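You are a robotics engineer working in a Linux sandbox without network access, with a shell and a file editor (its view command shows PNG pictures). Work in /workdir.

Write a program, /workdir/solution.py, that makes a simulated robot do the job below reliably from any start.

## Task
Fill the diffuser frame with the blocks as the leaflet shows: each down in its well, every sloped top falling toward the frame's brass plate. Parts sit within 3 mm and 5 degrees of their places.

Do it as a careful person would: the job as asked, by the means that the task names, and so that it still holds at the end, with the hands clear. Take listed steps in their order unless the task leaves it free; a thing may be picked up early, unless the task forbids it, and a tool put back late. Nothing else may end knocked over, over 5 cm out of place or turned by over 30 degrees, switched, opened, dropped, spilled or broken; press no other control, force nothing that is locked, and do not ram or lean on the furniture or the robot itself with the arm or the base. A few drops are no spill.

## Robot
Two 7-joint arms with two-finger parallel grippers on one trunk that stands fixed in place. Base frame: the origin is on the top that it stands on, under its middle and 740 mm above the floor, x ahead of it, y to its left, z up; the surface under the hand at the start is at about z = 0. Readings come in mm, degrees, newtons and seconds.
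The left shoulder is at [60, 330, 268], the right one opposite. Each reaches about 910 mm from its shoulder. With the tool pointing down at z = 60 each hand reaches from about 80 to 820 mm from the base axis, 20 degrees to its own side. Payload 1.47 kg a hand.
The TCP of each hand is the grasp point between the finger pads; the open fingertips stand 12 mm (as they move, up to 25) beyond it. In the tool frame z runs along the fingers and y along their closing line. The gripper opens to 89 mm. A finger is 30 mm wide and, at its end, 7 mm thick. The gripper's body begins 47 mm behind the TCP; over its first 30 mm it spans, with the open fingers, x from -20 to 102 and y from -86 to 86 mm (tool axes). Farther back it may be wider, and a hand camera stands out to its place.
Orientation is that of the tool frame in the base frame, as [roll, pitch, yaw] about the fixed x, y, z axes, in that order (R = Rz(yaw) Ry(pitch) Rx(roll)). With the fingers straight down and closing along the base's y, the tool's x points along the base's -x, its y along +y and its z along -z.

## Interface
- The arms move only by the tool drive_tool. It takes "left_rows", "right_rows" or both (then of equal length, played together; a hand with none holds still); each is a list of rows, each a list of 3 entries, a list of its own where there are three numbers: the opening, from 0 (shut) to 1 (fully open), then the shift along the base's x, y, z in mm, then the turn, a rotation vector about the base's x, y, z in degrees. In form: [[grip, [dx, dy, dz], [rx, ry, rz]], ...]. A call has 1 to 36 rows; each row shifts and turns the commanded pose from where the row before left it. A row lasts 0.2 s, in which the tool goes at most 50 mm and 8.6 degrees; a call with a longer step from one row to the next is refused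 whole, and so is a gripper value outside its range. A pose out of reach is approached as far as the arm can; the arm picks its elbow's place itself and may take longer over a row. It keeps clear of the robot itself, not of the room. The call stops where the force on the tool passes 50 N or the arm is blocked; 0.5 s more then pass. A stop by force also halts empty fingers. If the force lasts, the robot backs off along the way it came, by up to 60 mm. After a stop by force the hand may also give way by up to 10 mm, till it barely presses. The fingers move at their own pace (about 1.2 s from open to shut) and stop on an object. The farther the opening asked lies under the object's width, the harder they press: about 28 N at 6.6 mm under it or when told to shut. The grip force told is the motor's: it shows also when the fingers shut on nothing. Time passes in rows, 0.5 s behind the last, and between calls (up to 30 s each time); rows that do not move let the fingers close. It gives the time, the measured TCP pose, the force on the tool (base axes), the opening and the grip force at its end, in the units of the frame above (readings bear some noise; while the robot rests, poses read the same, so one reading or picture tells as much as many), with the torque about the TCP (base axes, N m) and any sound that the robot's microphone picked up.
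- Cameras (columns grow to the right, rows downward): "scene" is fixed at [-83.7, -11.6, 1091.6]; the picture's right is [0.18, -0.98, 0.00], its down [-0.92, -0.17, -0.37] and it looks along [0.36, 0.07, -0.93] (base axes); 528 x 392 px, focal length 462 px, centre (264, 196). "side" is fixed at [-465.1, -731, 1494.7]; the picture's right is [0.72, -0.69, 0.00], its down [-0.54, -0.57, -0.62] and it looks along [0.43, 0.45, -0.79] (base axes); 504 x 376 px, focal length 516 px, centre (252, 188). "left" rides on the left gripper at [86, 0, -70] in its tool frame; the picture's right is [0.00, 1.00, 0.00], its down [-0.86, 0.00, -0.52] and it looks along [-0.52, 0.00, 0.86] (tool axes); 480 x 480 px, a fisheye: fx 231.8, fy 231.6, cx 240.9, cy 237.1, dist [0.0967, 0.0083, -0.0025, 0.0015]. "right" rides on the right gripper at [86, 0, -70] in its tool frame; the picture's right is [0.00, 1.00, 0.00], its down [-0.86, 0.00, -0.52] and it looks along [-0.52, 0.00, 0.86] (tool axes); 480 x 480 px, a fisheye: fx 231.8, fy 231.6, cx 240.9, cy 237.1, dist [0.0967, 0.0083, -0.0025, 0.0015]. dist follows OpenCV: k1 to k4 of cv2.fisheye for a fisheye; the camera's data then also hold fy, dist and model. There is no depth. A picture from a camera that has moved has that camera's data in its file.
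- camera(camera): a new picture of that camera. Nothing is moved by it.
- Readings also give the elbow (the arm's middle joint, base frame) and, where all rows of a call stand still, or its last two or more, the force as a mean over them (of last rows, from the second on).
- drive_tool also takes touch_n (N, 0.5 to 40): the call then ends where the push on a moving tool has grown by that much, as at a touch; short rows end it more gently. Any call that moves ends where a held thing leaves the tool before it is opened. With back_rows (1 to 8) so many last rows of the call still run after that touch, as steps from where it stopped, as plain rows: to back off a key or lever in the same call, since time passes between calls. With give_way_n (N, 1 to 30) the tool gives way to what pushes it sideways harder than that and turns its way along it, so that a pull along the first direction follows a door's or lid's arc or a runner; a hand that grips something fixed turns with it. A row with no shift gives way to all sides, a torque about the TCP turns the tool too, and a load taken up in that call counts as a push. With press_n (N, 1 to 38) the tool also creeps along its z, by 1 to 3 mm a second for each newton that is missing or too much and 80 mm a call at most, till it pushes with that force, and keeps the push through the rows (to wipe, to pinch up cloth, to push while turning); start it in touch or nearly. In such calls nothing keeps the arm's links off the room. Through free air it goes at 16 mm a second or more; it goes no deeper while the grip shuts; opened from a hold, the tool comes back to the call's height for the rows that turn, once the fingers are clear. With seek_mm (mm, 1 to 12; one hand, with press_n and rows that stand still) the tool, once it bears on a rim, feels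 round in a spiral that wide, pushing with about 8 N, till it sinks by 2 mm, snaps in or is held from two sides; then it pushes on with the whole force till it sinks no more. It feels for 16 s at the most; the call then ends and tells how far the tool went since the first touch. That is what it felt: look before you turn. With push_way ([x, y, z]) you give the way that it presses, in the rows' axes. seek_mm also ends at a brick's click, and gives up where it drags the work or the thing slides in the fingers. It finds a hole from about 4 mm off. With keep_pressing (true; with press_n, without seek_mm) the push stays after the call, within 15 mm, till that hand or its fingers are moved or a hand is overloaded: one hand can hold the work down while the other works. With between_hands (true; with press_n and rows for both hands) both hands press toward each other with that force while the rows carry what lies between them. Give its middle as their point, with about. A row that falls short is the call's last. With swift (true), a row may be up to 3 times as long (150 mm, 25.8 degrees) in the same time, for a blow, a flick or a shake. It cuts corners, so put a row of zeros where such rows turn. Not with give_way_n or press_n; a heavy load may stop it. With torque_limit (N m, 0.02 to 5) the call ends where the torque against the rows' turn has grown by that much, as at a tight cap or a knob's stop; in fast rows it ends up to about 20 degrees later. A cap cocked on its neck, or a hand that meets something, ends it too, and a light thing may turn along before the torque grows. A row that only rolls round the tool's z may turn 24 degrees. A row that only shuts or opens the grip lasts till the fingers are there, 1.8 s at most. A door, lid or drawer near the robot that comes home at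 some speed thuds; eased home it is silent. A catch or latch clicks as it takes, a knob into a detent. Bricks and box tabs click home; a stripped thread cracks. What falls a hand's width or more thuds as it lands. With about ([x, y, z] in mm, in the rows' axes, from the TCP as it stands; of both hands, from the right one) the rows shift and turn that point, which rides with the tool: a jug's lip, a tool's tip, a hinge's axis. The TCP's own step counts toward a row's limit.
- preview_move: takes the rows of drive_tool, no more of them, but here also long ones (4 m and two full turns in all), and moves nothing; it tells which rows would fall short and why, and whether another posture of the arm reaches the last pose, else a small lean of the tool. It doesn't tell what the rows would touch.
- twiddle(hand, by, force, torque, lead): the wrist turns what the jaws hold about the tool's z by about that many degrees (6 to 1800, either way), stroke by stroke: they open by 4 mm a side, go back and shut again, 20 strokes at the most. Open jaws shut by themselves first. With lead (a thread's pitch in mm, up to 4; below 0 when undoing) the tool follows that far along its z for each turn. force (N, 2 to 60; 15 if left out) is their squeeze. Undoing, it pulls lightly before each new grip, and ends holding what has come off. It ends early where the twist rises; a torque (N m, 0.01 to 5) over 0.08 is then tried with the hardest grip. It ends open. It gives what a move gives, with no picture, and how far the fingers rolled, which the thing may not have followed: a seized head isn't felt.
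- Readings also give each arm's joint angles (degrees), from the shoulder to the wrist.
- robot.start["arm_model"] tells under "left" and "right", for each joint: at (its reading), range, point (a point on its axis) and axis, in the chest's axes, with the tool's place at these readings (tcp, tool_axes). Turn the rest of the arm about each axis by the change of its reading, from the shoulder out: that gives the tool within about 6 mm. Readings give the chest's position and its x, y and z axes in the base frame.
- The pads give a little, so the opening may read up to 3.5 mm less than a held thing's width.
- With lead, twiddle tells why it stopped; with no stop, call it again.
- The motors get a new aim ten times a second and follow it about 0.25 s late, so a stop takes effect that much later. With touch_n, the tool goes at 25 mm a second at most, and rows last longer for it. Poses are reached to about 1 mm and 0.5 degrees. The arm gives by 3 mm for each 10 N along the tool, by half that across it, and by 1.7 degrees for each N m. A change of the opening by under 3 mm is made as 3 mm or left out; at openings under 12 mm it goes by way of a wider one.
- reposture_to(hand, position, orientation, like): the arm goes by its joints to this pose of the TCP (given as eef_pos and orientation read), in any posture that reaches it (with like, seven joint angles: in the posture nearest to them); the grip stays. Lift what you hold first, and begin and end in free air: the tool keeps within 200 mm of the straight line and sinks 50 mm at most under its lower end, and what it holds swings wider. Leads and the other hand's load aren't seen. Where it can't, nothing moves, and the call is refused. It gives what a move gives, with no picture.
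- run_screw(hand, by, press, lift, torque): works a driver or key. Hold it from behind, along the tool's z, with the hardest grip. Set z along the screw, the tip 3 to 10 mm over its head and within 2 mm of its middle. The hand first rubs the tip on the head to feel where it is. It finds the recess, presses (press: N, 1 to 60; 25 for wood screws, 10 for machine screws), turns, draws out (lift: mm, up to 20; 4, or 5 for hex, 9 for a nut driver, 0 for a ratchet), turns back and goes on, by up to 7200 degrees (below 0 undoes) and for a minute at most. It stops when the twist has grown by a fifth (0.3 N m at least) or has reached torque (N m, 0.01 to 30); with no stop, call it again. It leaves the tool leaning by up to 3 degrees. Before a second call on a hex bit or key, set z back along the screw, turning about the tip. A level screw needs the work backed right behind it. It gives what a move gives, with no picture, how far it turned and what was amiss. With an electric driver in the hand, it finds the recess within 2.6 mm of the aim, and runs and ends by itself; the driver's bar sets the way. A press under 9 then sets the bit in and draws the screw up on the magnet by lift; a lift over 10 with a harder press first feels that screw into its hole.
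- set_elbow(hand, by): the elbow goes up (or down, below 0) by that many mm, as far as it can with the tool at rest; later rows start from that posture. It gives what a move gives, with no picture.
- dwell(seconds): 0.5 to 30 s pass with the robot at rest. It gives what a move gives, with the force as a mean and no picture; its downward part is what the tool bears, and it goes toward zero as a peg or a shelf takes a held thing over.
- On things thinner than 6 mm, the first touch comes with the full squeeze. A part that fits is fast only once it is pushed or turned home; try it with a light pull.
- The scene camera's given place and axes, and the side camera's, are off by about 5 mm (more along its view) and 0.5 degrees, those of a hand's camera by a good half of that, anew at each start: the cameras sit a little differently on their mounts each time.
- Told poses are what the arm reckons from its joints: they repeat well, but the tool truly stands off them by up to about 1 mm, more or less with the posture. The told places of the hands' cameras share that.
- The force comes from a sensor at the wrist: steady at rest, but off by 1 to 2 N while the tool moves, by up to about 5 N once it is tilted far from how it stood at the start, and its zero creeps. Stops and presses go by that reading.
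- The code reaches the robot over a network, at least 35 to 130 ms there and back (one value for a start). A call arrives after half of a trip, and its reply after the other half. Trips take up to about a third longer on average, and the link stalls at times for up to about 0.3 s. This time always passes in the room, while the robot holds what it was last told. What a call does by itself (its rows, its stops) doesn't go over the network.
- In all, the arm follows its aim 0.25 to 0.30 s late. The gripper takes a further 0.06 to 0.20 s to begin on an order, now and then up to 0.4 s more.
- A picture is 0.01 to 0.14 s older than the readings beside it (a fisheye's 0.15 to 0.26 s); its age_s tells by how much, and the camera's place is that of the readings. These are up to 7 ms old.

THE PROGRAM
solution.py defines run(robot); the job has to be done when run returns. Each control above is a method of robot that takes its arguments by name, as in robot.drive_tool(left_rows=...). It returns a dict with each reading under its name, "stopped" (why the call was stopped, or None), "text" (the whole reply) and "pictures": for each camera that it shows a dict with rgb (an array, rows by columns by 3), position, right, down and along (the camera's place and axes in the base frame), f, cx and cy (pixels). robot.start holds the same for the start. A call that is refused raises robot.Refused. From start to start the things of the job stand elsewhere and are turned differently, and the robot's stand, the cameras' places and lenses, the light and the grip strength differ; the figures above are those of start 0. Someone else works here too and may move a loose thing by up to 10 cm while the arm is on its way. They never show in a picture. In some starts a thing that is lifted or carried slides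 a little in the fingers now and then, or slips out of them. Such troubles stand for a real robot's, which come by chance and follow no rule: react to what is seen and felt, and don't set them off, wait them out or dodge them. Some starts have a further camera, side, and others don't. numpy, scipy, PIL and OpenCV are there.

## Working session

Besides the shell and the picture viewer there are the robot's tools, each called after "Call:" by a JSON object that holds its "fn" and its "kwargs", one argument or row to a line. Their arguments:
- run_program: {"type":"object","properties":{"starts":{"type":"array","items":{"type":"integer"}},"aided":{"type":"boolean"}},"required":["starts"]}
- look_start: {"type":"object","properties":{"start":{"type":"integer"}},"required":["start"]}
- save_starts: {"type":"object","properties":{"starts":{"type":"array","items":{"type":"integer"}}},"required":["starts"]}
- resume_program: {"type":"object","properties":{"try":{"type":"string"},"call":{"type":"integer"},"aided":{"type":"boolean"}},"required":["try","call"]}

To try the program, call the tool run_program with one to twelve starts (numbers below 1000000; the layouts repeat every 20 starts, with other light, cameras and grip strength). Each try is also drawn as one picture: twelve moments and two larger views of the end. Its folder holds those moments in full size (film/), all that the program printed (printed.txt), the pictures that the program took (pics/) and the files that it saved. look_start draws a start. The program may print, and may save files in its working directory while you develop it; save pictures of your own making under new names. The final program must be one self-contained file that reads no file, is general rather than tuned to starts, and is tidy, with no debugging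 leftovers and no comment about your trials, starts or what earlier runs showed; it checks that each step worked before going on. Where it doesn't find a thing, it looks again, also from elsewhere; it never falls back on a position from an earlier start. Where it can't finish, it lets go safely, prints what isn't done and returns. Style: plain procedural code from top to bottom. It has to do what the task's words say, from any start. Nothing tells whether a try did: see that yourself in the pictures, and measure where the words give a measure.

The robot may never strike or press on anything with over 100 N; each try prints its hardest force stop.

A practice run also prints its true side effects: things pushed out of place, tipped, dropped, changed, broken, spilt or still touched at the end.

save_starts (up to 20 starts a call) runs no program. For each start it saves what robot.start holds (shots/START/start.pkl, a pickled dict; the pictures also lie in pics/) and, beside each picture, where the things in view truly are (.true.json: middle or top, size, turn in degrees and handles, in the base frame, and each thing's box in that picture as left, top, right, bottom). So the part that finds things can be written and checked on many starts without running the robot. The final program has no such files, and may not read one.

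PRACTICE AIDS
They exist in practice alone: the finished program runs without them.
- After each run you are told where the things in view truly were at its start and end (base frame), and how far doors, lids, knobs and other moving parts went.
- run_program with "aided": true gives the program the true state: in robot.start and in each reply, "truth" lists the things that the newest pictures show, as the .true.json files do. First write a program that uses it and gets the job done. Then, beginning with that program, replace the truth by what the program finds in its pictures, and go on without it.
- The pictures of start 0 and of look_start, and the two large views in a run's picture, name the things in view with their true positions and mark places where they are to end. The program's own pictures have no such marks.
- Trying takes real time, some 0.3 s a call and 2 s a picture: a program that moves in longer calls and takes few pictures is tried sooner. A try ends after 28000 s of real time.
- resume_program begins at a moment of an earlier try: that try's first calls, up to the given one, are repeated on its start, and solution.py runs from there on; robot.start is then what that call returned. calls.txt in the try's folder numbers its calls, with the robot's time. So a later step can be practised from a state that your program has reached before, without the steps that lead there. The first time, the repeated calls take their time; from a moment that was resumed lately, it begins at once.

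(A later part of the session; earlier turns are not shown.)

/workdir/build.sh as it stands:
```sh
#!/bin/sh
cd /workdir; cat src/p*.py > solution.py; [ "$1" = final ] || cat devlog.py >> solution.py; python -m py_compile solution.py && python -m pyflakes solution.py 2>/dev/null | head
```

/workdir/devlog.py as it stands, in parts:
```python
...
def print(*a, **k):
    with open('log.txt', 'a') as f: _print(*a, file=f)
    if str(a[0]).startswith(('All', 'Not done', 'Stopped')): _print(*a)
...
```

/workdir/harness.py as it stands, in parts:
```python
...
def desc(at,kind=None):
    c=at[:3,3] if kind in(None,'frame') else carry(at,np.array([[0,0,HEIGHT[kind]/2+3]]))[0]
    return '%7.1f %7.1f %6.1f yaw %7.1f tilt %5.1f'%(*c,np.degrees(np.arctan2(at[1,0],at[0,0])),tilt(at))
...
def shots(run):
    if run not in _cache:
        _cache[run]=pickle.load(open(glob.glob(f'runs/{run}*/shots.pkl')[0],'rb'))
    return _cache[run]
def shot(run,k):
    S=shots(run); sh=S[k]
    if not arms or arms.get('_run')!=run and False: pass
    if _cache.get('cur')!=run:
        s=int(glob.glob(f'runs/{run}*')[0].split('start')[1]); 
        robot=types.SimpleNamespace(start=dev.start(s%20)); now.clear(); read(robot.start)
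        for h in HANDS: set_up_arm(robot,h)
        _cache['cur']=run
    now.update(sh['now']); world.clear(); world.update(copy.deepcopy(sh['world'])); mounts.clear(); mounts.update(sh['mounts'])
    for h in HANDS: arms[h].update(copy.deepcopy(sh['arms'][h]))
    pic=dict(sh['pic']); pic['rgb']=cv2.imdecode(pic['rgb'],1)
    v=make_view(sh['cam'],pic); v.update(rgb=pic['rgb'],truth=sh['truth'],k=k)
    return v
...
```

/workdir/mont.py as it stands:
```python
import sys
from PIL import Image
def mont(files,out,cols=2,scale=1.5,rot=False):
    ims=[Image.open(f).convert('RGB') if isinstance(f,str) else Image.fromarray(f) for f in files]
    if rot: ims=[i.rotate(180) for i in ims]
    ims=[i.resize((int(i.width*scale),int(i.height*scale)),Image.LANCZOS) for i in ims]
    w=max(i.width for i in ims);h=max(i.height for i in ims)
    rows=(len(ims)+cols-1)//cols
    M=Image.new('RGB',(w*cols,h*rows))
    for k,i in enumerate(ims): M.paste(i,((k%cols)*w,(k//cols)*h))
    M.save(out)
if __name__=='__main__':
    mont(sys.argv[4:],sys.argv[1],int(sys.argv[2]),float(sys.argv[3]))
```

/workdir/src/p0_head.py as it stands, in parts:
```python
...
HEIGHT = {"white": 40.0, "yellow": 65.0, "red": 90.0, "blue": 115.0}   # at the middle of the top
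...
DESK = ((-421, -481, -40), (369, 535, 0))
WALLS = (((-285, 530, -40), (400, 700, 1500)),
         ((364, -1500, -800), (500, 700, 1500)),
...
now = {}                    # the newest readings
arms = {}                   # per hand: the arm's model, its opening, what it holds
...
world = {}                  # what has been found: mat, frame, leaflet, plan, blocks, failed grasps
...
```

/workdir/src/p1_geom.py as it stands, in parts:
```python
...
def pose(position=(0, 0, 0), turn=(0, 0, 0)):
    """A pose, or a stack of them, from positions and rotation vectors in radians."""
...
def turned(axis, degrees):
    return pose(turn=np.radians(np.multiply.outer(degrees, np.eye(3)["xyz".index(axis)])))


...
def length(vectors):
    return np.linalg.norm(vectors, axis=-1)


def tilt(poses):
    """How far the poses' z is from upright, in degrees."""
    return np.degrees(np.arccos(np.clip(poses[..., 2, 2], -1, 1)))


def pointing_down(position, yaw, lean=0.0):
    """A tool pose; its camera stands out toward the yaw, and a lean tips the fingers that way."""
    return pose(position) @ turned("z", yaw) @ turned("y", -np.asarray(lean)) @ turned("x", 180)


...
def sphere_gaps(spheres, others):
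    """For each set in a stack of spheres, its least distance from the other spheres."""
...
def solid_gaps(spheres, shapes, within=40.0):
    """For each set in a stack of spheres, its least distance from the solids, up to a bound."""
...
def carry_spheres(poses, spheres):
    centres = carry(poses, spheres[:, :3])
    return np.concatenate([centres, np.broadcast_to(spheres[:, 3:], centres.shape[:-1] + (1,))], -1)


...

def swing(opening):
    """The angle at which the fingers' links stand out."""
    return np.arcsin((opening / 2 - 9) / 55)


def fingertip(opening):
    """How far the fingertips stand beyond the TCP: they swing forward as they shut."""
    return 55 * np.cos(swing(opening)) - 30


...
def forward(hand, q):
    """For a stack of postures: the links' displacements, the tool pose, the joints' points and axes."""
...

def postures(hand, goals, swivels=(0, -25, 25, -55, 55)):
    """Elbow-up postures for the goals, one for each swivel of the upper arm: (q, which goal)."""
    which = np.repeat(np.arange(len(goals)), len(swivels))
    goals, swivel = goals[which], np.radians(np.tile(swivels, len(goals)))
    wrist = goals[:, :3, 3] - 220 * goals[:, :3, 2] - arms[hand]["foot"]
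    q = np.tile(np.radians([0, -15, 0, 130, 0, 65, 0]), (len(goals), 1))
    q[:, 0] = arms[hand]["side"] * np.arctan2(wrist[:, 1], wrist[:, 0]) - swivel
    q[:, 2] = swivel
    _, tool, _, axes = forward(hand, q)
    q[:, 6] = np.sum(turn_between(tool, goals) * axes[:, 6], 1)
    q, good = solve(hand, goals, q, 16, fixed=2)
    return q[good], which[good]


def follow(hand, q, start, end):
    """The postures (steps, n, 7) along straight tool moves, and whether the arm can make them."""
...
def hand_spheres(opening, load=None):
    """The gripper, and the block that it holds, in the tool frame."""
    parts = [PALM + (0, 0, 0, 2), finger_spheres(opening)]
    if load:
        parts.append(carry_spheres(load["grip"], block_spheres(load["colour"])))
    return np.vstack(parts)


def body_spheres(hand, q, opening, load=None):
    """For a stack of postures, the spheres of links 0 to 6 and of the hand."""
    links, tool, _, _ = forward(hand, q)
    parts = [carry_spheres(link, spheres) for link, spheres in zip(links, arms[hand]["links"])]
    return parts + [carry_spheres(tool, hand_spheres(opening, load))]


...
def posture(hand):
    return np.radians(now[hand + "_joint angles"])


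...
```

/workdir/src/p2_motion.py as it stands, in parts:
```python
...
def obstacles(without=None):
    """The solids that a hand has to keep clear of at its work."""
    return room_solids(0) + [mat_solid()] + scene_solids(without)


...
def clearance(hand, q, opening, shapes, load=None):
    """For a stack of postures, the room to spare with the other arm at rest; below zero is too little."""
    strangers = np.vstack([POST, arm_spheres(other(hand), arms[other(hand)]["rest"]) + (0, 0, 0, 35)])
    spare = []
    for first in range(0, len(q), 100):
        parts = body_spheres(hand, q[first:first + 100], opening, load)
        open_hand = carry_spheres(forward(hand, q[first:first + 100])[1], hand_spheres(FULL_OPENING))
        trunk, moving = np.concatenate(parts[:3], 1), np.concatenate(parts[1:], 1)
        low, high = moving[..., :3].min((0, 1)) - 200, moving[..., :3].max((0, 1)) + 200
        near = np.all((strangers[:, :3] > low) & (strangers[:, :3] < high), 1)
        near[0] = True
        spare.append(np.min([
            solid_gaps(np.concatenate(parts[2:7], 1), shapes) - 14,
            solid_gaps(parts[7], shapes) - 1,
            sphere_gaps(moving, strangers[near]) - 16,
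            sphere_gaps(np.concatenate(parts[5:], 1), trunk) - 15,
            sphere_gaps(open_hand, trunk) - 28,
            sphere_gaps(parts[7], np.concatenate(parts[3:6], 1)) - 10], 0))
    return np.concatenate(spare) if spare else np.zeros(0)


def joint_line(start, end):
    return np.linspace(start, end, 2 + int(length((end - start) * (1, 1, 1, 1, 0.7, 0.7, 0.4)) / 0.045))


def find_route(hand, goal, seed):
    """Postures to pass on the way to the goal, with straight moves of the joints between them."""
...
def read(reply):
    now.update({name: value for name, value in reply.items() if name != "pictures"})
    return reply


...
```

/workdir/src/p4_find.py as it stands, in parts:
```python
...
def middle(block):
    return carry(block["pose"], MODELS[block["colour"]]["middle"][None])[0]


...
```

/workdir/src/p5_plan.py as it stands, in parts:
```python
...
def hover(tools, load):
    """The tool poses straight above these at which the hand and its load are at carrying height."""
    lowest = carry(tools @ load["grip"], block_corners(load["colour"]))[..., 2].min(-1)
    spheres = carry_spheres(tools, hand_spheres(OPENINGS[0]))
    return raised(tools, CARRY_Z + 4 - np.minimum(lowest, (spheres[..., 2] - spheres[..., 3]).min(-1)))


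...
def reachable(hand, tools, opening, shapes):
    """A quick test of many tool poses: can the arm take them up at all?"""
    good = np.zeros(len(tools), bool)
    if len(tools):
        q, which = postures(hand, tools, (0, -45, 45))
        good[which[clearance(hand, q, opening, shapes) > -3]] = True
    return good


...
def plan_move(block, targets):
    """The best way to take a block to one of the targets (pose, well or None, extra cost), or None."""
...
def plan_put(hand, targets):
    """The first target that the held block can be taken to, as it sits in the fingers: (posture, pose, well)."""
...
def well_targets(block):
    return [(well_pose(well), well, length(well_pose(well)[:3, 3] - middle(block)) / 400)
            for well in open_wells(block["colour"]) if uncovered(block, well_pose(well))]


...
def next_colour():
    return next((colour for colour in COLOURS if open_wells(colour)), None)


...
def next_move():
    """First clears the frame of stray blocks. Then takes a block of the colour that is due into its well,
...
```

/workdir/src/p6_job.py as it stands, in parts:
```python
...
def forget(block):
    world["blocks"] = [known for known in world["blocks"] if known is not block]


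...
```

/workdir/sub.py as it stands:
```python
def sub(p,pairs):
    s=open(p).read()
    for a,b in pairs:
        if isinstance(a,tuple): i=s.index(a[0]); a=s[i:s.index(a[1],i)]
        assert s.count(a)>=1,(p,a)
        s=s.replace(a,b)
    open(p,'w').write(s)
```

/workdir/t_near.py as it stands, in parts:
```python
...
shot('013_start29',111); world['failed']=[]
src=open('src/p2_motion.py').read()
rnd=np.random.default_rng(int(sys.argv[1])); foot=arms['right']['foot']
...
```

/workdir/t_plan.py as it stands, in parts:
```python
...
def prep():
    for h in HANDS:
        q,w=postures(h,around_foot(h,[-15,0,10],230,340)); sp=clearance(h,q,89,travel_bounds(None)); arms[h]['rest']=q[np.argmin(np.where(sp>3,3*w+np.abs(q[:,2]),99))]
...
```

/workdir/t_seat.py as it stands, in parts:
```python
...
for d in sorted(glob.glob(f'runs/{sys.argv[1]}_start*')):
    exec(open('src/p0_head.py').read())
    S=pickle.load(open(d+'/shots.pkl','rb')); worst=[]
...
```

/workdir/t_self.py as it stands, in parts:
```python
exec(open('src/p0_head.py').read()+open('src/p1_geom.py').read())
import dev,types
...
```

View /workdir/pics/dbg.png

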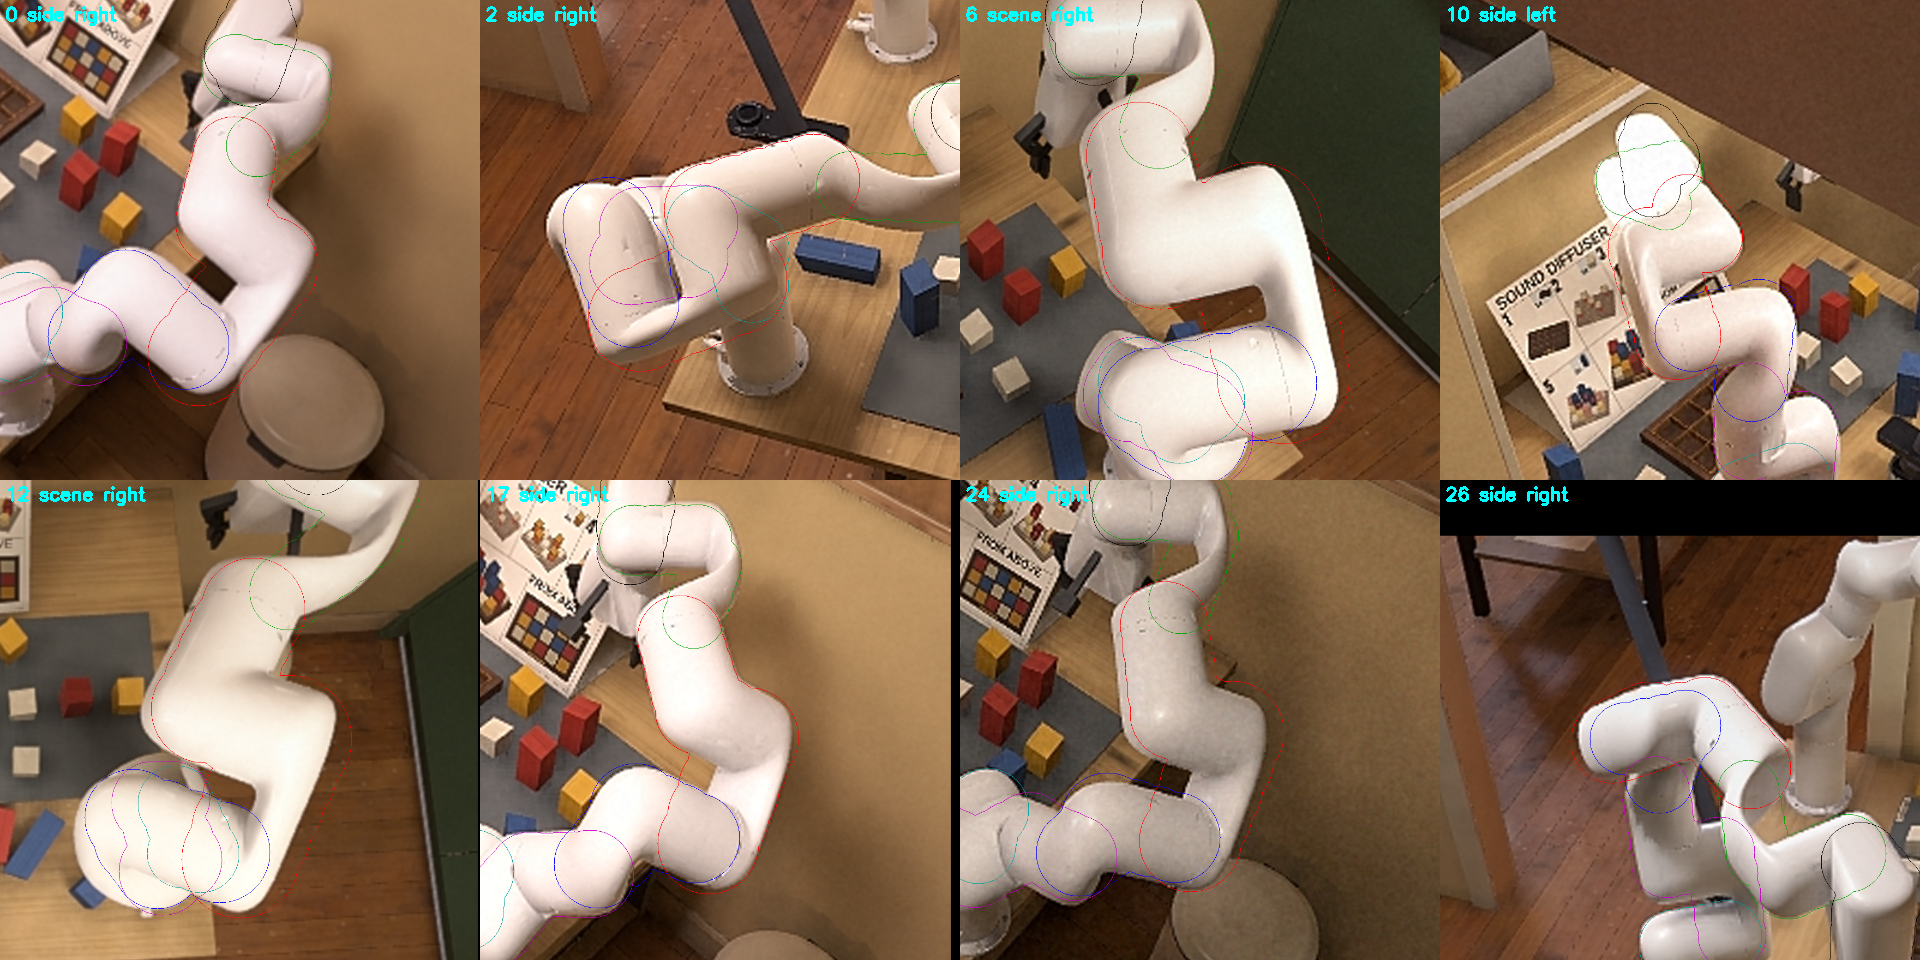

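```bash
cd /workdir && python - <<'EOF'
from sub import sub
sub('src/p2_motion.py',[("""            solid_gaps(np.concatenate(parts[2:7], 1), shapes) - 14,
""","""            solid_gaps(np.concatenate(parts[2:5], 1), shapes) - 22,
            solid_gaps(np.concatenate(parts[5:7], 1), shapes) - 14,
""")])
EOF
grep -n -B9 -A6 "did not get down" runs/019_start66/log.txt | cut -c1-200 | head -24; echo; grep -n -B5 -A5 "REFUSED" runs/019_start63/log.txt | cut -c1-260; cat t_plan.py
```

```text
75-[ 531| 553]    frame moved 0.9 score 0.61 n 613 (380.0 -47.3 8.2) yaw -90.0 tilt 0.0  | true [379.0, -48.0, 22.0] yaw -90.0 tilt 0 err [1.0, 0.7, 0.2]
76-[ 541| 561]    grip #65 moved 0.6 [0.6, 0.53] (425.0 -2.2 64.9) yaw -89.9 tilt 0.7  | true [424.0, -2.0, 65.0] yaw -90.0 tilt 2 err [1.0, -0.2, -0.1]
77-[ 541| 561]    frame moved 0.6 score 0.60 n 429 (379.9 -47.6 7.7) yaw -89.9 tilt 0.0  | true [379.0, -48.0, 22.0] yaw -90.0 tilt 0 err [0.9, 0.4, -0.3]
78-[ 547| 564]    drive off [-0.1, -0.2, 1.5] F [0.9, -1.8, 4.2] w 40.5 None
79-[ 552| 567]    confirm #66 True white None (424.2 -1.9 42.6) yaw -89.8 tilt 0.0 score 0.56 n 54 rolled [0.38]  | true [424.0, -2.0, 43.0] yaw -90.0 tilt 0 err [0.2, 0.1, -0.4]
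80-[ 552| 592] MOVE yellow right (346.4 -5.8 61.7) yaw -132.7 tilt 52.8 lean 41>30 across depth 24 open 60 cost -2.9 -> (174.3 -18.9 0.0) yaw 90.0 tilt 0.0
81-[ 568| 597]    confirm #67 True yellow None (346.2 -6.0 61.7) yaw -133.0 tilt 52.8 score 0.82 n 81 rolled [0.52]  | true [345.0, -6.0, 63.0] yaw -133.0 tilt 52 err [1.2, -0.0, -1.3]
82-[ 574| 600]    confirm #68 True yellow None (345.9 -6.0 61.7) yaw -133.2 tilt 52.8 score 0.76 n 159 rolled [0.52]  | true [345.0, -6.0, 63.0] yaw -133.0 tilt 52 err [0.9, 0.0, -1.3]
83-[ 579| 602]    drive off [3.9, 1.5, 9.4] F [-0.5, -0.3, -0.2] w 60.1 stopped in row 8 (right hand): the force on the tool changed by as much as was asked; the 
84:[ 579| 602] GET CLEAR right Trouble("the right hand did not get down: stopped in row 8 (right hand): the force on the tool changed by as much as was asked; the commanded pose now lies on the row's 
85:Looking again: the right hand did not get down: stopped in row 8 (right hand): the force on the tool changed by as much as was asked; the commanded pose now lies on the row's line, as far along as 
86-[ 632| 636] tour 12 views up to #80
87-[ 632| 665] survey done #81 frame (378.7 -47.9 8.0) yaw -89.8 tilt 0.0  | true [378.0, -48.0, 22.0] yaw -90.0 tilt 0 err [0.7, 0.1, 0.0] missing [0, 0, 0, 0] seated 6
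88-        yellow (264.9 395.9 38.7) yaw 71.8 tilt 17.2  | true [264.0, 395.0, 39.0] yaw 71.0 tilt 18 err [0.9, 0.9, -0.3]
89-        blue (149.6 -246.9 20.0) yaw 33.5 tilt 90.0  | true [148.0, -248.0, 20.0] yaw 51.0 tilt 90 err [1.6, 1.1, -0.0]
90-        yellow (343.4 -2.2 50.5) yaw -178.7 tilt 66.9  | true [343.0, -2.0, 52.0] yaw -180.0 tilt 66 err [0.4, -0.2, -1.5]
91-[ 632| 690] MOVE white left (333.2 42.3 42.9) yaw -89.8 tilt 0.0 lean 0>0 along depth 19 open 60 cost -3.3 -> (174.3 -18.9 0.0) yaw 180.0 tilt 0.0

77-        yellow (171.9 -39.6 20.0) yaw -68.6 tilt 90.0  | true [172.0, -40.0, 20.0] yaw -69.0 tilt 90 err [-0.1, 0.4, -0.0]
78-        yellow (179.4 162.8 20.0) yaw 55.0 tilt 90.0  | true [178.0, 164.0, 20.0] yaw 55.0 tilt 90 err [1.4, -1.2, -0.0]
79-[ 520| 535] MOVE yellow left (179.4 162.8 20.0) yaw 55.0 tilt 90.0 lean 30>60 across depth 36 open 60 cost -3.5 -> (143.8 102.1 0.0) yaw -90.0 tilt 0.0
80-[ 545| 545]    confirm #67 True yellow None (178.0 163.8 20.0) yaw 55.1 tilt 90.0 score 0.68 n 72 rolled [0.4]  | true [178.0, 164.0, 20.0] yaw 55.0 tilt 90 err [0.0, -0.2, -0.0]
81-[ 554| 549]    confirm #68 True yellow None (177.8 163.7 20.0) yaw 55.0 tilt 90.0 score 0.64 n 153 rolled [0.39]  | true [178.0, 164.0, 20.0] yaw 55.0 tilt 90 err [-0.2, -0.3, -0.0]
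82:[ 561| 554]    REFUSED reposture_to it found no way there; nothing moved {'position': [168.0, 140.0, 242.0], 'like': [36.0, -16.0, -2.0, 137.0, 22.0, 104.0, -111.0]} [47.0, -25.0, 0.0, 141.0, 6.0, 94.0, 11.0]
83:[ 561| 556]    REFUSED reposture_to it found no way there; nothing moved {'position': [168.0, 140.0, 242.0], 'like': [36.0, -16.0, -2.0, 137.0, 22.0, 104.0, -111.0]} [47.0, -25.0, 0.0, 141.0, 6.0, 94.0, 11.0]
84-[ 569| 563]    grip #69 moved 2.9 [0.6, 0.41] (141.5 102.1 224.8) yaw -90.2 tilt 1.0  | true [143.0, 102.0, 224.0] yaw -90.0 tilt 0 err [-1.5, 0.1, 0.8]
85-[ 579| 570]    grip #70 moved 3.8 [0.56, 0.4] (145.6 101.8 56.0) yaw -90.1 tilt 2.6  | true [145.0, 102.0, 56.0] yaw -90.0 tilt 1 err [0.6, -0.2, -0.0]
86-[ 585| 573]    drive off [0.3, 0.3, 2.4] F [0.3, 1.7, 1.5] w 40.0 stopped in row 11 (left hand): the force on the tool changed by as much as was asked; the 
87-[ 589| 575]    confirm #71 True yellow None (140.2 102.4 35.4) yaw -89.3 tilt 0.0 score 0.58 n 57 rolled [0.46]  | true [143.0, 103.0, 36.0] yaw -90.0 tilt 0 err [-2.8, -0.6, -0.6]
88-[ 589| 582] MOVE yellow left (140.2 102.4 35.4) yaw -89.3 tilt 0.0 lean 0>0 along depth 41 open 60 cost -4.6 -> (-1, -1)
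exec(open('harness.py').read())
PLAN={(float(c-2),float(1-r)):{'r':'red','w':'white','b':'blue','y':'yellow'}[k] for r,row in enumerate(['rwbyw','ybwbr','wyrwy']) for c,k in enumerate(row)}
def prep():
    for h in HANDS:
        q,w=postures(h,around_foot(h,[-15,0,10],230,340)); sp=clearance(h,q,89,travel_bounds(None)); arms[h]['rest']=q[np.argmin(np.where(sp>3,3*w+np.abs(q[:,2]),99))]
def sim(verb=False,limit=40):
    blocks=world['blocks']
    for n in range(limit):
        colour=next_colour()
        if not colour: return n
        t=time.time(); m=next_move()
        if not m: print('  STUCK',colour,[desc(b['pose'],colour) for b in blocks if b['colour']==colour and not b['well']]); return None
        b=m['block']; G=np.linalg.inv(m['load']['grip']); P=b['pose']@G; X=turned('x',180)
        tip=(G@pose((0,0,24)))[2,3]
        if not m['well'] or tilt(P@X)>20 or m['cost']>-1.5 or verb: print('  %-6s %-5s'%(b['colour'],m['hand']),'%4.0f %4.0f t%2.0f'%(*middle(b)[:2],tilt(b['pose'])),'lean %3.0f>%3.0f'%(tilt(P@X),tilt(m['target']@G@X)),'d %2.0f o %d c %.1f'%(HEIGHT[b['colour']]-tip,m['opening'],m['cost']),tuple(map(int,m['well'])) if m['well'] else '%4.0f %4.0f t%2.0f'%(*m['target'][:2,3],tilt(m['target'])),'%.0fs'%(time.time()-t))
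        b.update(pose=m['target'],well=m['well'],hemmed=False)
    print('  LOOP')
if __name__=='__main__':
  for s in sys.argv[1:]:
    if '_' in s:
        r,_,k=s.partition(':'); shot(r,int(k or 17)); world['failed']=[]
    else:
        s=int(s); setup(s); mounts.clear(); f=f'/tmp/blocks{s}.pkl'
        import os
        if not os.path.exists(f):
            V=load_views(glob.glob(f'runs/00[56]_start{s}/shots.pkl')[0]); calibrate(V); find_blocks(V); pickle.dump(world['blocks'],open(f,'wb'))
        world.update(plan=PLAN,failed=[],blocks=pickle.load(open(f,'rb')),leaflet=behind_mat()@pose((-30,5,0))); prep()
    print(s); print('  moves',sim())
```

```bash
cd /workdir && export OMP_NUM_THREADS=1 OPENBLAS_NUM_THREADS=1; python - <<'EOF' > /tmp/lay.txt
import glob,re,os
best={}
for d in sorted(glob.glob('runs/01[2-9]_start*')):
    if os.path.exists(d+'/shots.pkl') and os.path.exists(d+'/log.txt'):
        m=re.search(r'survey done #(\d+)',open(d+'/log.txt').read())
        if m: best[int(d.split('start')[1])%20]=d[5:]+':'+m[1]
print(' '.join(best[k] for k in sorted(best)))
EOF
cat /tmp/lay.txt; sed -i "s#glob.glob(f'runs/{run}\*/shots.pkl')\[0\]#sorted(glob.glob(f'runs/{run}*/shots.pkl'))[0]#; s#glob.glob(f'runs/{run}\*')\[0\]#sorted(glob.glob(f'runs/{run}*'))[0]#" harness.py
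A=$(cut -d' ' -f1-10 /tmp/lay.txt); B=$(cut -d' ' -f11-20 /tmp/lay.txt); (python t_plan.py $A > /tmp/pa.txt 2>&1 &  python t_plan.py $B > /tmp/pb.txt 2>&1; wait); cat /tmp/pa.txt /tmp/pb.txt
```

```text
018_start60:17 019_start41:17 019_start42:17 019_start63:17 019_start64:17 019_start65:17 019_start66:17 019_start67:17 017_start48:17 018_start69:17 016_start50:17 019_start51:17 018_start72:17 013_start13:17 016_start54:17 013_start15:17 018_start76:17 013_start17:17 012_start18:17 018_start79:17
Still running in the background as job /tmp/bash_jobs.1000/18e640d0c4e6 (pid 6917).
```

```bash
cat /tmp/pa.txt /tmp/pb.txt
```

```text
018_start60:17
  yellow left   250  573 t90 lean   0>  0 d 49 o 60 c -3.6  264  390 t90 14s
  yellow left   264  357 t90 lean  15> 75 d 35 o 60 c -3.6  264  357 t 0 4s
  blue   right  142 -148 t90 lean  30> 60 d 61 o 60 c -3.6  339 -153 t 0 5s
  moves 18
019_start41:17
  white  left   224  298 t 0 lean  30> 30 d 11 o 60 c -0.7 (-1, 1) 3s
  yellow left   125  447 t90 lean  15> 15 d 47 o 60 c -3.5  258  375 t90 29s
  yellow left   258  343 t90 lean  45> 45 d 37 o 60 c -3.5  258  343 t 0 4s
  moves 17
019_start42:17
  blue   right  114 -153 t90 lean  45> 45 d 34 o 60 c -2.8  368 -203 t 0 8s
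  moves 16
019_start63:17
  yellow right  175  -39 t90 lean  15> 75 d 22 o 60 c -2.3  174  117 t 0 16s
  blue   right  141 -223 t90 lean  15> 15 d 97 o 60 c -3.6  411 -183 t90 14s
  blue   right  354 -183 t90 lean  15> 75 d 60 o 60 c -3.6  339 -153 t 0 6s
  moves 18
019_start64:17
  white  left   224  296 t 0 lean  30> 30 d 11 o 60 c -0.7 (-1, 1) 4s
  moves 15
019_start65:17
  white  left   224  297 t 0 lean  30> 30 d 11 o 60 c -0.7 (-1, 1) 3s
  yellow left   127  439 t90 lean  15> 15 d 47 o 60 c -3.6  273  479 t90 13s
  yellow left   273  447 t90 lean  60> 30 d 47 o 60 c -3.6  288  462 t 0 5s
  red    left   156  582 t90 lean   0>  0 d 74 o 60 c -3.6  258  492 t90 9s
  red    left   258  447 t90 lean  30> 60 d 48 o 60 c -3.6  288  462 t 0 3s
  blue   right   89 -155 t90 lean  30> 60 d 61 o 60 c -3.4  333 -153 t 0 5s
  moves 20
019_start66:17
  blue   right  153 -248 t90 lean  30> 30 d 100 o 60 c -2.3  442 -349 t90 10s
  blue   right  385 -349 t90 lean  15> 75 d 30 o 60 c -2.3  384 -304 t 0 4s
  moves 17
019_start67:17
  white  left   224  296 t 0 lean  30> 30 d 11 o 60 c -0.7 (-1, 1) 3s
  yellow left   168  338 t 0 lean  30> 30 d 33 o 60 c -2.7 (-1, -1) 3s
  moves 15
017_start48:17
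  yellow left   267  421 t90 lean   0>  0 d 33 o 60 c -2.3  356  206 t90 11s
  yellow right  324  206 t90 lean  15> 75 d 22 o 60 c -2.3  324  206 t 0 6s
  moves 17
018_start69:17
  white  left   224  297 t 0 lean  30> 30 d 11 o 60 c -0.7 (-1, 1) 3s
  yellow left   126   -2 t90 lean   0>  0 d 32 o 60 c -2.6   76  102 t90 54s
  yellow left   109  102 t90 lean  30> 60 d 36 o 60 c -2.8  124   42 t 0 4s
  blue   right   79 -206 t90 lean  45> 45 d 24 o 60 c 0.2  334 -153 t 0 26s
  moves 18
016_start50:17
  white  left   224  297 t 0 lean  30> 30 d 11 o 60 c -0.7 (-1, 1) 4s
  yellow left   115  467 t90 lean  30> 30 d 46 o 60 c -3.6  259  405 t90 12s
  yellow left   259  372 t90 lean  60> 30 d 47 o 60 c -3.6  274  357 t 0 3s
  red    left   214  576 t90 lean   0>  0 d 74 o 60 c -3.6  259  492 t90 14s
  red    left   259  447 t90 lean  30> 60 d 48 o 60 c -3.6  289  462 t 0 3s
  moves 19
019_start51:17
  yellow left   154  226 t90 lean  30> 30 d 29 o 60 c -3.5  308  238 t90 37s
  yellow left   308  206 t90 lean  45> 45 d 37 o 60 c -3.5  323  206 t 0 5s
  moves 17
018_start72:17
  white  left   223  332 t 0 lean  16> 16 d 16 o 60 c -0.9 (0, 0) 1s
  red    right  108  -92 t90 lean   0>  0 d 74 o 60 c -3.6  378 -218 t90 8s
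  red    right  333 -218 t90 lean  15> 75 d 48 o 60 c -3.6  363 -203 t 0 5s
  blue   right   90 -149 t90 lean  15> 75 d 22 o 60 c -2.5  363 -203 t 0 4s
  moves 18
013_start13:17
  white  left   224  298 t 0 lean  30> 30 d 11 o 60 c -0.7 (-1, 1) 4s
  white  left   224  383 t 0 lean  16> 16 d 11 o 60 c -1.4 (0, 0) 1s
  blue   right   86 -173 t90 lean  30> 60 d 61 o 60 c -3.4  333 -152 t 0 4s
  moves 16
016_start54:17
  white  left   225  297 t 0 lean  30> 30 d 11 o 60 c -0.7 (-1, 1) 3s
  blue   left    85  471 t90 lean  30> 60 d 33 o 60 c -3.2  379  401 t 0 6s
  moves 16
013_start15:17
  white  left   224  297 t 0 lean  30> 30 d 11 o 60 c -0.7 (-1, 1) 4s
  moves 15
018_start76:17
  white  left   224  297 t 0 lean  30> 30 d 11 o 60 c -0.7 (-1, 1) 3s
  yellow left   195  575 t90 lean  15> 15 d  6 o 60 c -2.7   76  101 t90 22s
  yellow left   108  101 t90 lean  60> 30 d 47 o 60 c -2.7  123   56 t 0 5s
  blue   right  186 -305 t 0 lean   8>  8 d 29 o 60 c -1.2 (0, 1) 5s
  moves 17
013_start17:17
  yellow left   167  516 t90 lean  45> 45 d 34 o 60 c -1.8  263  356 t 0 42s
  blue   right  145 -103 t90 lean  15> 75 d 60 o 60 c -3.6  338 -154 t 0 4s
  moves 17
012_start18:17
  white  left   223  297 t 0 lean  30> 30 d 11 o 60 c -0.7 (-1, 1) 3s
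  moves 15
018_start79:17
  yellow left   174  429 t90 lean  15> 15 d 33 o 60 c -2.1  126   22 t90 84s
  yellow left   158   22 t90 lean  30> 60 d 36 o 60 c -3.2  173   22 t 0 6s
  blue   right  144 -257 t 0 lean  16> 16 d 22 o 60 c 0.6 (1, 0) 3s
  moves 17
```

```bash
cd /workdir && cat > t_dbg.py <<'EOF'
exec(open('harness.py').read())
v=shot('019_start64',17); world['failed']=[]
b=min(world['blocks'],key=lambda b:length(middle(b)-(224,297,30))); print(desc(b['pose']))
for b2 in world['blocks']:
    if length(middle(b2)-(319,297,30))<10: forget(b2) 
shapes=obstacles(b)
for side in (0,90,180,270):
  for lean in (0,8,16,30,-8,-16):
    tool=b['pose']@pointing_down((0,0,27),side,lean)@pose((0,0,6-fingertip(40)))
    q,_=postures('left',tool[None])
    if not len(q): continue
    load={'colour':'white','grip':np.linalg.inv(tool)@b['pose']}
    path,good=follow('left',q,np.tile(tool,(len(q),1,1)),np.tile(hover(tool,load),(len(q),1,1)))
    out=[]
    for i in range(len(q)):
        Q=np.vstack([q[i],path[:,i]]); P=body_spheres('left',Q,60); trunk=np.concatenate(P[:3],1)
        oh=carry_spheres(forward('left',Q)[1],hand_spheres(89))
        g=[(solid_gaps(np.concatenate(P[2:5],1),shapes,80.)-22).min(),(solid_gaps(np.concatenate(P[5:7],1),shapes,80.)-14).min(),(sphere_gaps(np.concatenate(P[5:],1),trunk)-15).min(),(sphere_gaps(oh,trunk)-28).min(),(sphere_gaps(P[7],np.concatenate(P[3:6],1))-10).min()]
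        if good[i]: out.append((int(np.degrees(q[i,2])),[int(x) for x in g]))
    print(side,lean,out)
EOF
python t_dbg.py; grep "MOVE white left (22" runs/019_start64/log.txt runs/018_start76/log.txt | cut -c1-190
```

```text
  224.0   295.8    8.0 yaw  -173.8 tilt   0.0
0 8 [(-54, [-14, 66, 11, -1, 49]), (54, [58, 66, -27, -40, 52])]
0 16 [(-24, [58, 66, 27, 14, 51]), (-54, [-1, 66, 24, 11, 49]), (54, [58, 66, -16, -29, 52])]
0 30 [(-54, [30, 66, 49, 36, 50])]
90 -16 [(-54, [-54, 66, 30, 15, 51])]
180 -8 [(-54, [-14, 66, 26, 51, 49]), (54, [58, 66, -11, 20, 52])]
180 -16 [(0, [58, 66, 59, 62, 52]), (-24, [58, 66, 62, 62, 51]), (24, [58, 66, 48, 60, 54]), (-54, [-1, 66, 59, 62, 49]), (54, [58, 66, 11, 35, 52])]
270 16 [(-54, [-54, 66, 29, 15, 51])]
270 30 [(0, [58, 66, 51, 30, 50]), (-24, [20, 66, 48, 27, 51]), (24, [58, 66, 46, 28, 49]), (54, [58, 66, 18, 10, 48])]
runs/019_start64/log.txt:[ 189| 302] MOVE white left (224.0 295.8 30.9) yaw -173.8 tilt 0.0 lean 16>16 across depth 12 open 60 cost -1.9 -> (-1, 1)
runs/019_start64/log.txt:[ 366| 424] MOVE white left (224.3 381.4 30.9) yaw -92.0 tilt 0.0 lean 8>8 across depth 15 open 60 cost -2.3 -> (0, 0)
runs/018_start76/log.txt:[ 178| 186] MOVE white left (224.1 297.2 30.9) yaw -174.8 tilt 0.0 lean 16>16 across depth 11 open 60 cost -1.7 -> (-1, 1)
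runs/018_start76/log.txt:[ 280| 249] MOVE white left (224.3 382.3 30.9) yaw -92.6 tilt 0.0 lean 8>8 across depth 15 open 60 cost -2.3 -> (0, 0)
```

```bash
cd /workdir && cat > t_dbg.py <<'EOF'
exec(open('harness.py').read())
v=shot('019_start64',17); world['failed']=[]
for n in range(9):
    m=next_move(); b=m['block']
    if length(middle(b)-(224,297,30))<10: break
    b.update(pose=m['target'],well=m['well'])
_w=way_down
def way_down(hand,tool,load,opening,shapes):
    r=_w(hand,tool,load,opening,shapes)
    q,_=postures(hand,tool[None]); c=clearance(hand,q,opening,shapes)
    if hand=='left': print(hand,tool[:3,3].round(),'lean %.0f yaw %.0f'%(tilt(tool@turned('x',180)),np.degrees(np.arctan2(tool[1,0],tool[0,0]))),r and (np.degrees(r[0]).round(),round(r[1])),np.degrees(q[:,2]).round(),c.round())
    return r
m=plan_move(b,well_targets(b)); print(m['cost'])
EOF
python t_dbg.py | head -40
```

```text
left [228. 296.  55.] lean 8 yaw -174 None [-55.  55.] [  5. -10.]
left [228. 296.  55.] lean 8 yaw 6 None [-55.  55.] [  7. -10.]
left [228. 296.  54.] lean 8 yaw -174 None [-55.  55.] [  5. -10.]
left [228. 296.  54.] lean 8 yaw 6 None [-55.  55.] [  8. -10.]
left [226. 296.  53.] lean 8 yaw -174 None [-55.  55.] [  4. -11.]
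left [226. 296.  53.] lean 8 yaw 6 None [-55.  55.] [  8. -11.]
left [226. 296.  52.] lean 8 yaw -174 None [-55.  55.] [  3. -12.]
left [226. 296.  52.] lean 8 yaw 6 None [-55.  55.] [  9. -12.]
left [225. 283.  57.] lean 30 yaw 96 (array([ 42., -46.,   1., 153., -18.,  96., 141.]), 18) [  0. -25.  25.  55.] [18. 18. 18. 18.]
left [387. 146.  69.] lean 30 yaw 180 (array([  22.,    4.,   -0.,  110.,   11.,   94., -160.]), 18) [ 0. 25. 55.] [5. 5. 5.]
-0.7129456593885422
```

```bash
cd /workdir && python - <<'EOF'
from sub import sub
sub('src/p5_plan.py',[("q, which = postures(hand, tools, (0, -45, 45))","q, which = postures(hand, tools)")])
sub('src/p0_head.py',[("((-285, 530, -40)","((-270, 530, -40)")])
sub('src/p1_geom.py',[('''def postures(hand, goals, swivels=(0, -25, 25, -55, 55)):
    """Elbow-up postures for the goals, one for each swivel of the upper arm: (q, which goal)."""
    which = np.repeat(np.arange(len(goals)), len(swivels))
    goals, swivel = goals[which], np.radians(np.tile(swivels, len(goals)))
''','''def postures(hand, goals):
    """Elbow-up postures for the goals, one for each swivel of the upper arm: (q, which goal)."""
    which = np.repeat(np.arange(len(goals)), len(SWIVELS))
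    goals, swivel = goals[which], np.tile(SWIVELS, len(goals))
'''),('''

def swing(opening):''','''
SWIVELS = np.radians([0, -25, 25, -55, 55])     # of the upper arm about its own axis


def swing(opening):''')])
EOF
sed -n '/^PALM/,/^def swing/p' src/p1_geom.py; python t_dbg.py | tail -4
```

```text
PALM = np.vstack([beads((0, -34, -68), (0, 34, -68), 22, 14), beads((0, -24, -92), (0, 24, -92), 30, 24),
                  beads((0, -12, -125), (0, 12, -125), 38, 24), [[-32, 0, -125, 22]],
                  [[88, 0, -74, 19], [70, 0, -92, 11], [55, 0, -106, 11]]])

SWIVELS = np.radians([0, -25, 25, -55, 55])     # of the upper arm about its own axis


def swing(opening):
left [225. 287.  59.] lean 16 yaw -84 (array([ 52., -60., -13., 156., -21.,  96., -37.]), 18) [-25. -55.  55.] [ 18. -40.  -8.]
left [383. 146.  71.] lean 16 yaw -0 (array([ 26.,  -7.,  -0., 121.,   7.,  81.,  23.]), 18) [  0. -25.  25. -55.  55.] [8. 8. 8. 8. 8.]
-1.8907446794974025
```

```bash
cd /workdir && cat > t_slip.py <<'EOF'
import glob,re,pickle,sys,numpy as np
tot=0;ns=0;nm=0
for d in sorted(glob.glob('runs/0[1-9][0-9]_start*')):
    try: L=open(d+'/log.txt').read().split('\n')
    except Exception: continue
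    ev=[]; mv=None; moves=0
    for i,l in enumerate(L):
        if 'MOVE' in l: mv=l; moves+=1
        if 'GET CLEAR' in l and 'left the tool' in l:
            t=next((re.search(r'views up to #(\d+)',x) for x in L[i:] if 'views up to' in x),None)
            if t: ev.append((mv,l,int(t[1])))
    tot+=1
    if not ev: continue
    ns+=1; nm+=moves
    S=pickle.load(open(d+'/shots.pkl','rb')); mat=S[-1]['world']['mat'][:2,3]
    for mv,l,k in ev:
        m=re.search(r'MOVE (\w+) (\w+) \(([-\d.]+) ([-\d.]+)',mv); p=np.array([float(m[3]),float(m[4])])
        H={'white':46,'yellow':71,'red':96,'blue':121}[m[1]]
        known=[b['pose'][:3,3]+b['pose'][:3,2]*H/2 for b in S[k]['world']['blocks']]
        c={tuple(t['centre']) for s in S[k-11:k+1] for t in s['truth'] or [] if 'block' in t['name'] and int(t['size'][2])==H and min(np.linalg.norm(np.array(known)-t['centre'],axis=1))>8}
        e=[(np.array(x[:2]),x[2]) for x in c]
        row=re.search(r'row (\d+)',l)
        print(d[5:],m[1],'up%s'%row[1] if row else 'transit',p.round(),[(x.round().tolist(),z,int(np.linalg.norm(x-p)),'edge',int(min(x[0]-mat[0]+421,x[1]-mat[1]+481))) for x,z in e][:1])
print(tot,ns,nm)
EOF
python t_slip.py | cut -c1-110
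```

```text
010_start0 yellow up5 [368. 382.] [([357.0, 381.0], 44.0, 11, 'edge', 408)]
011_start4 red transit [ 319. -178.] [([321.0, -178.0], 56.0, 1, 'edge', 200)]
011_start4 red transit [ 321. -178.] [([339.0, -89.0], 56.0, 90, 'edge', 289)]
011_start6 white up5 [ 275. -244.] [([274.0, -243.0], 31.0, 1, 'edge', 286)]
011_start6 yellow up6 [264. 395.] [([170.0, 409.0], 20.0, 95, 'edge', 220)]
011_start7 white up5 [319. -92.] [([319.0, -93.0], 31.0, 0, 'edge', 285)]
012_start11 white transit [ 369. -243.] [([420.0, -216.0], 28.0, 57, 'edge', 313)]
012_start15 red transit [ 414. -178.] [([328.0, 37.0], 61.0, 231, 'edge', 415)]
012_start15 red up8 [ 363. -213.] [([363.0, -213.0], 56.0, 0, 'edge', 165)]
012_start18 blue up5 [ 213. -302.] [([212.0, -303.0], 69.0, 1, 'edge', 75)]
013_start19 white transit [274. 248.] [([417.0, 7.0], 59.0, 279, 'edge', 434)]
013_start29 white up10 [223. 382.] [([222.0, 382.0], 31.0, 0, 'edge', 324)]
016_start46 blue transit [ 149. -247.] [([393.0, -360.0], 28.0, 268, 'edge', 168)]
016_start52 yellow up5 [ 319. -313.] [([318.0, -313.0], 44.0, 1, 'edge', 115)]
016_start52 yellow up5 [195. 462.] [([206.0, 451.0], 44.0, 15, 'edge', 308)]
016_start54 yellow transit [ 320. -263.] [([574.0, -344.0], 20.0, 267, 'edge', 35)]
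016_start54 blue transit [ 189. -168.] [([252.0, -72.0], 69.0, 115, 'edge', 307)]
017_start44 blue up8 [ 224. -263.] [([224.0, -262.0], 69.0, 1, 'edge', 116)]
017_start47 yellow up7 [414. -92.] [([414.0, -94.0], 44.0, 1, 'edge', 283)]
017_start47 yellow transit [185. 519.] [([203.0, 562.0], 20.0, 46, 'edge', 304)]
017_start47 red up9 [ 320. -178.] [([318.0, -179.0], 56.0, 2, 'edge', 198)]
017_start47 red transit [ 318. -178.] [([330.0, -121.0], 56.0, 58, 'edge', 256)]
017_start47 red up10 [ 414. -178.] [([414.0, -179.0], 56.0, 1, 'edge', 198)]
017_start47 red transit [21. 95.] [([379.0, -229.0], 28.0, 483, 'edge', 148)]
017_start47 blue transit [ 182. -161.] [([231.0, -206.0], 28.0, 66, 'edge', 171)]
018_start61 blue up5 [414. 383.] [([405.0, 388.0], 69.0, 10, 'edge', 506)]
018_start72 white transit [381. 239.] [([320.0, 230.0], 24.0, 61, 'edge', 421)]
018_start72 white transit [223. 247.] [([284.0, 143.0], 43.0, 120, 'edge', 385)]
018_start72 yellow transit [ 420. -129.] [([421.0, -114.0], 44.0, 14, 'edge', 313)]
018_start72 yellow transit [191. 394.] [([187.0, 354.0], 28.0, 40, 'edge', 288)]
018_start72 yellow up5 [258. 290.] [([259.0, 294.0], 28.0, 3, 'edge', 360)]
018_start72 red transit [ 331. -219.] [([466.0, -115.0], 28.0, 170, 'edge', 312)]
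018_start79 yellow up5 [ 454. -117.] [([450.0, -113.0], 44.0, 5, 'edge', 314)]
018_start79 red transit [ 369. -228.] [([385.0, -127.0], 56.0, 102, 'edge', 300)]
018_start79 blue transit [ 242. -354.] [([408.0, -169.0], 28.0, 248, 'edge', 258)]
018_start79 blue up8 [ 408. -168.] [([407.0, -171.0], 28.0, 3, 'edge', 256)]
019_start65 yellow up10 [ 319. -263.] [([316.0, -263.0], 44.0, 3, 'edge', 115)]
019_start65 red up10 [273. 357.] [([272.0, 359.0], 56.0, 2, 'edge', 374)]
019_start66 white up10 [174. -19.] [([173.0, -18.0], 23.0, 1, 'edge', 223)]
019_start66 blue up8 [464. 232.] [([461.0, 233.0], 69.0, 3, 'edge', 511)]
019_start66 blue up5 [461. 232.] [([463.0, 232.0], 69.0, 1, 'edge', 513)]
61 19 418
```

```bash
cd /workdir && cat > t_route.py <<'EOF'
exec(open('t_plan.py').read().split("if __name__")[0])
def edge(p): m=world['mat'][:3,3]; return np.minimum(p[...,0]-m[0]+421,p[...,1]-m[1]+481)
for s in sys.argv[1:]:
    r,_,k=s.partition(':'); shot(r,int(k)); world['failed']=[]; prep(); out=[]
    for n in range(30):
        if not next_colour(): break
        m=next_move(); b=m['block']; h=m['hand']; forget(b); arms[h]['load']=m['load']; arms[h]['opening']=40
        now[h+'_joint angles']=np.degrees(m['above'])
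        above,_,_=plan_put(h,[(m['target'],m['well'],0)])
        t=time.time(); route=next(filter(None,(find_route(h,above,s) for s in range(4))),None)
        if route is None: out.append('NOROUTE')
        else:
            Q=np.vstack([joint_line(a,c) for a,c in zip([m['above']]+route,route)])
            P=(forward(h,Q)[1]@m['load']['grip']@pose((0,0,HEIGHT[b['colour']]/2)))[:,:3,3]; e=edge(P)
            if len(route)>1 or e.min()<min(e[0],e[-1])-15 or P[:,2].max()>330: out.append('%s%d:%s e %d %d %d z %d len %d'%(h[0],len(route),b['colour'][0],e[0],e.min(),e[-1],P[:,2].max(),length(np.diff(P,axis=0)).sum()))
        arms[h]['load']=None; arms[h]['opening']=50; b.update(pose=m['target'],well=m['well']); world['blocks'].append(b)
    print(s,n,'; '.join(out),flush=True)
EOF
export OMP_NUM_THREADS=1 OPENBLAS_NUM_THREADS=1; A=$(cut -d' ' -f1,3,4,7,9,12 /tmp/lay.txt); B=$(cut -d' ' -f2,6,13,15,17,19 /tmp/lay.txt); (python t_route.py $A > /tmp/pa.txt 2>&1 &  python t_route.py $B > /tmp/pb.txt 2>&1; wait); cat /tmp/pa.txt /tmp/pb.txt
```

```text
018_start60:17 18 l2:y e 314 314 314 z 244 len 91
019_start42:17 16 r2:b e 164 164 224 z 278 len 359
019_start63:17 18 r2:y e 226 173 224 z 247 len 222; r2:b e 194 171 225 z 358 len 307
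019_start66:17 17 r2:b e 179 163 225 z 259 len 234
017_start48:17 17 l2:r e 273 273 475 z 260 len 350; r2:b e 77 77 475 z 297 len 515
019_start51:17 17 l2:y e 205 205 359 z 213 len 174; l2:y e 359 346 374 z 256 len 129; r2:b e 41 41 475 z 293 len 578
019_start41:17 17 l2:y e 359 337 359 z 234 len 115; r1:b e 181 181 476 z 339 len 507
019_start65:17 20 l2:y e 374 374 389 z 263 len 134; l2:r e 359 359 389 z 295 len 159
018_start72:17 18 r2:r e 209 183 225 z 352 len 307; r2:b e 191 191 225 z 277 len 378
016_start54:17 16 r2:b e 130 119 475 z 292 len 564; l2:b e 186 186 479 z 320 len 469
018_start76:17 17 l2:y e 209 209 224 z 233 len 109; r2:b e 73 73 475 z 314 len 492
012_start18:17 15 
```

```bash
cd /workdir && ./build.sh final; awk 'length>118 {print FILENAME":"FNR": "length}' src/*.py; python -m pyflakes solution.py; python - <<'EOF'
import re,ast
s=open('solution.py').read(); t=ast.parse(s)
names=[n.name for n in t.body if isinstance(n,(ast.FunctionDef,ast.ClassDef))]+[x.id for n in t.body if isinstance(n,ast.Assign) for tg in n.targets for x in ast.walk(tg) if isinstance(x,ast.Name)]
print([n for n in names if len(re.findall(r'\b'+n+r'\b',s))<2])
print([ (i,l) for i,l in enumerate(s.split('\n')) if l.startswith('# -----') and s.split('\n')[i-2].strip()])
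print(len(s.split('\n')))
print([n.name for n in t.body if isinstance(n,ast.FunctionDef) and not ast.get_docstring(n) and n.end_lineno-n.lineno>8])
EOF
grep -n "start\b\|trial\|run \|earlier" solution.py | grep '#\|"""'
```

```text
src/p4_find.py:268: 128
src/p5_plan.py:113: 120
src/p6_job.py:346: 125
src/p6_job.py:347: 125
[]
[]
1804
['finger_spheres', 'set_up_arm', 'project', 'make_view', 'resting_guesses', 'make_move', 'run']
python3.13: No module named pyflakes
```

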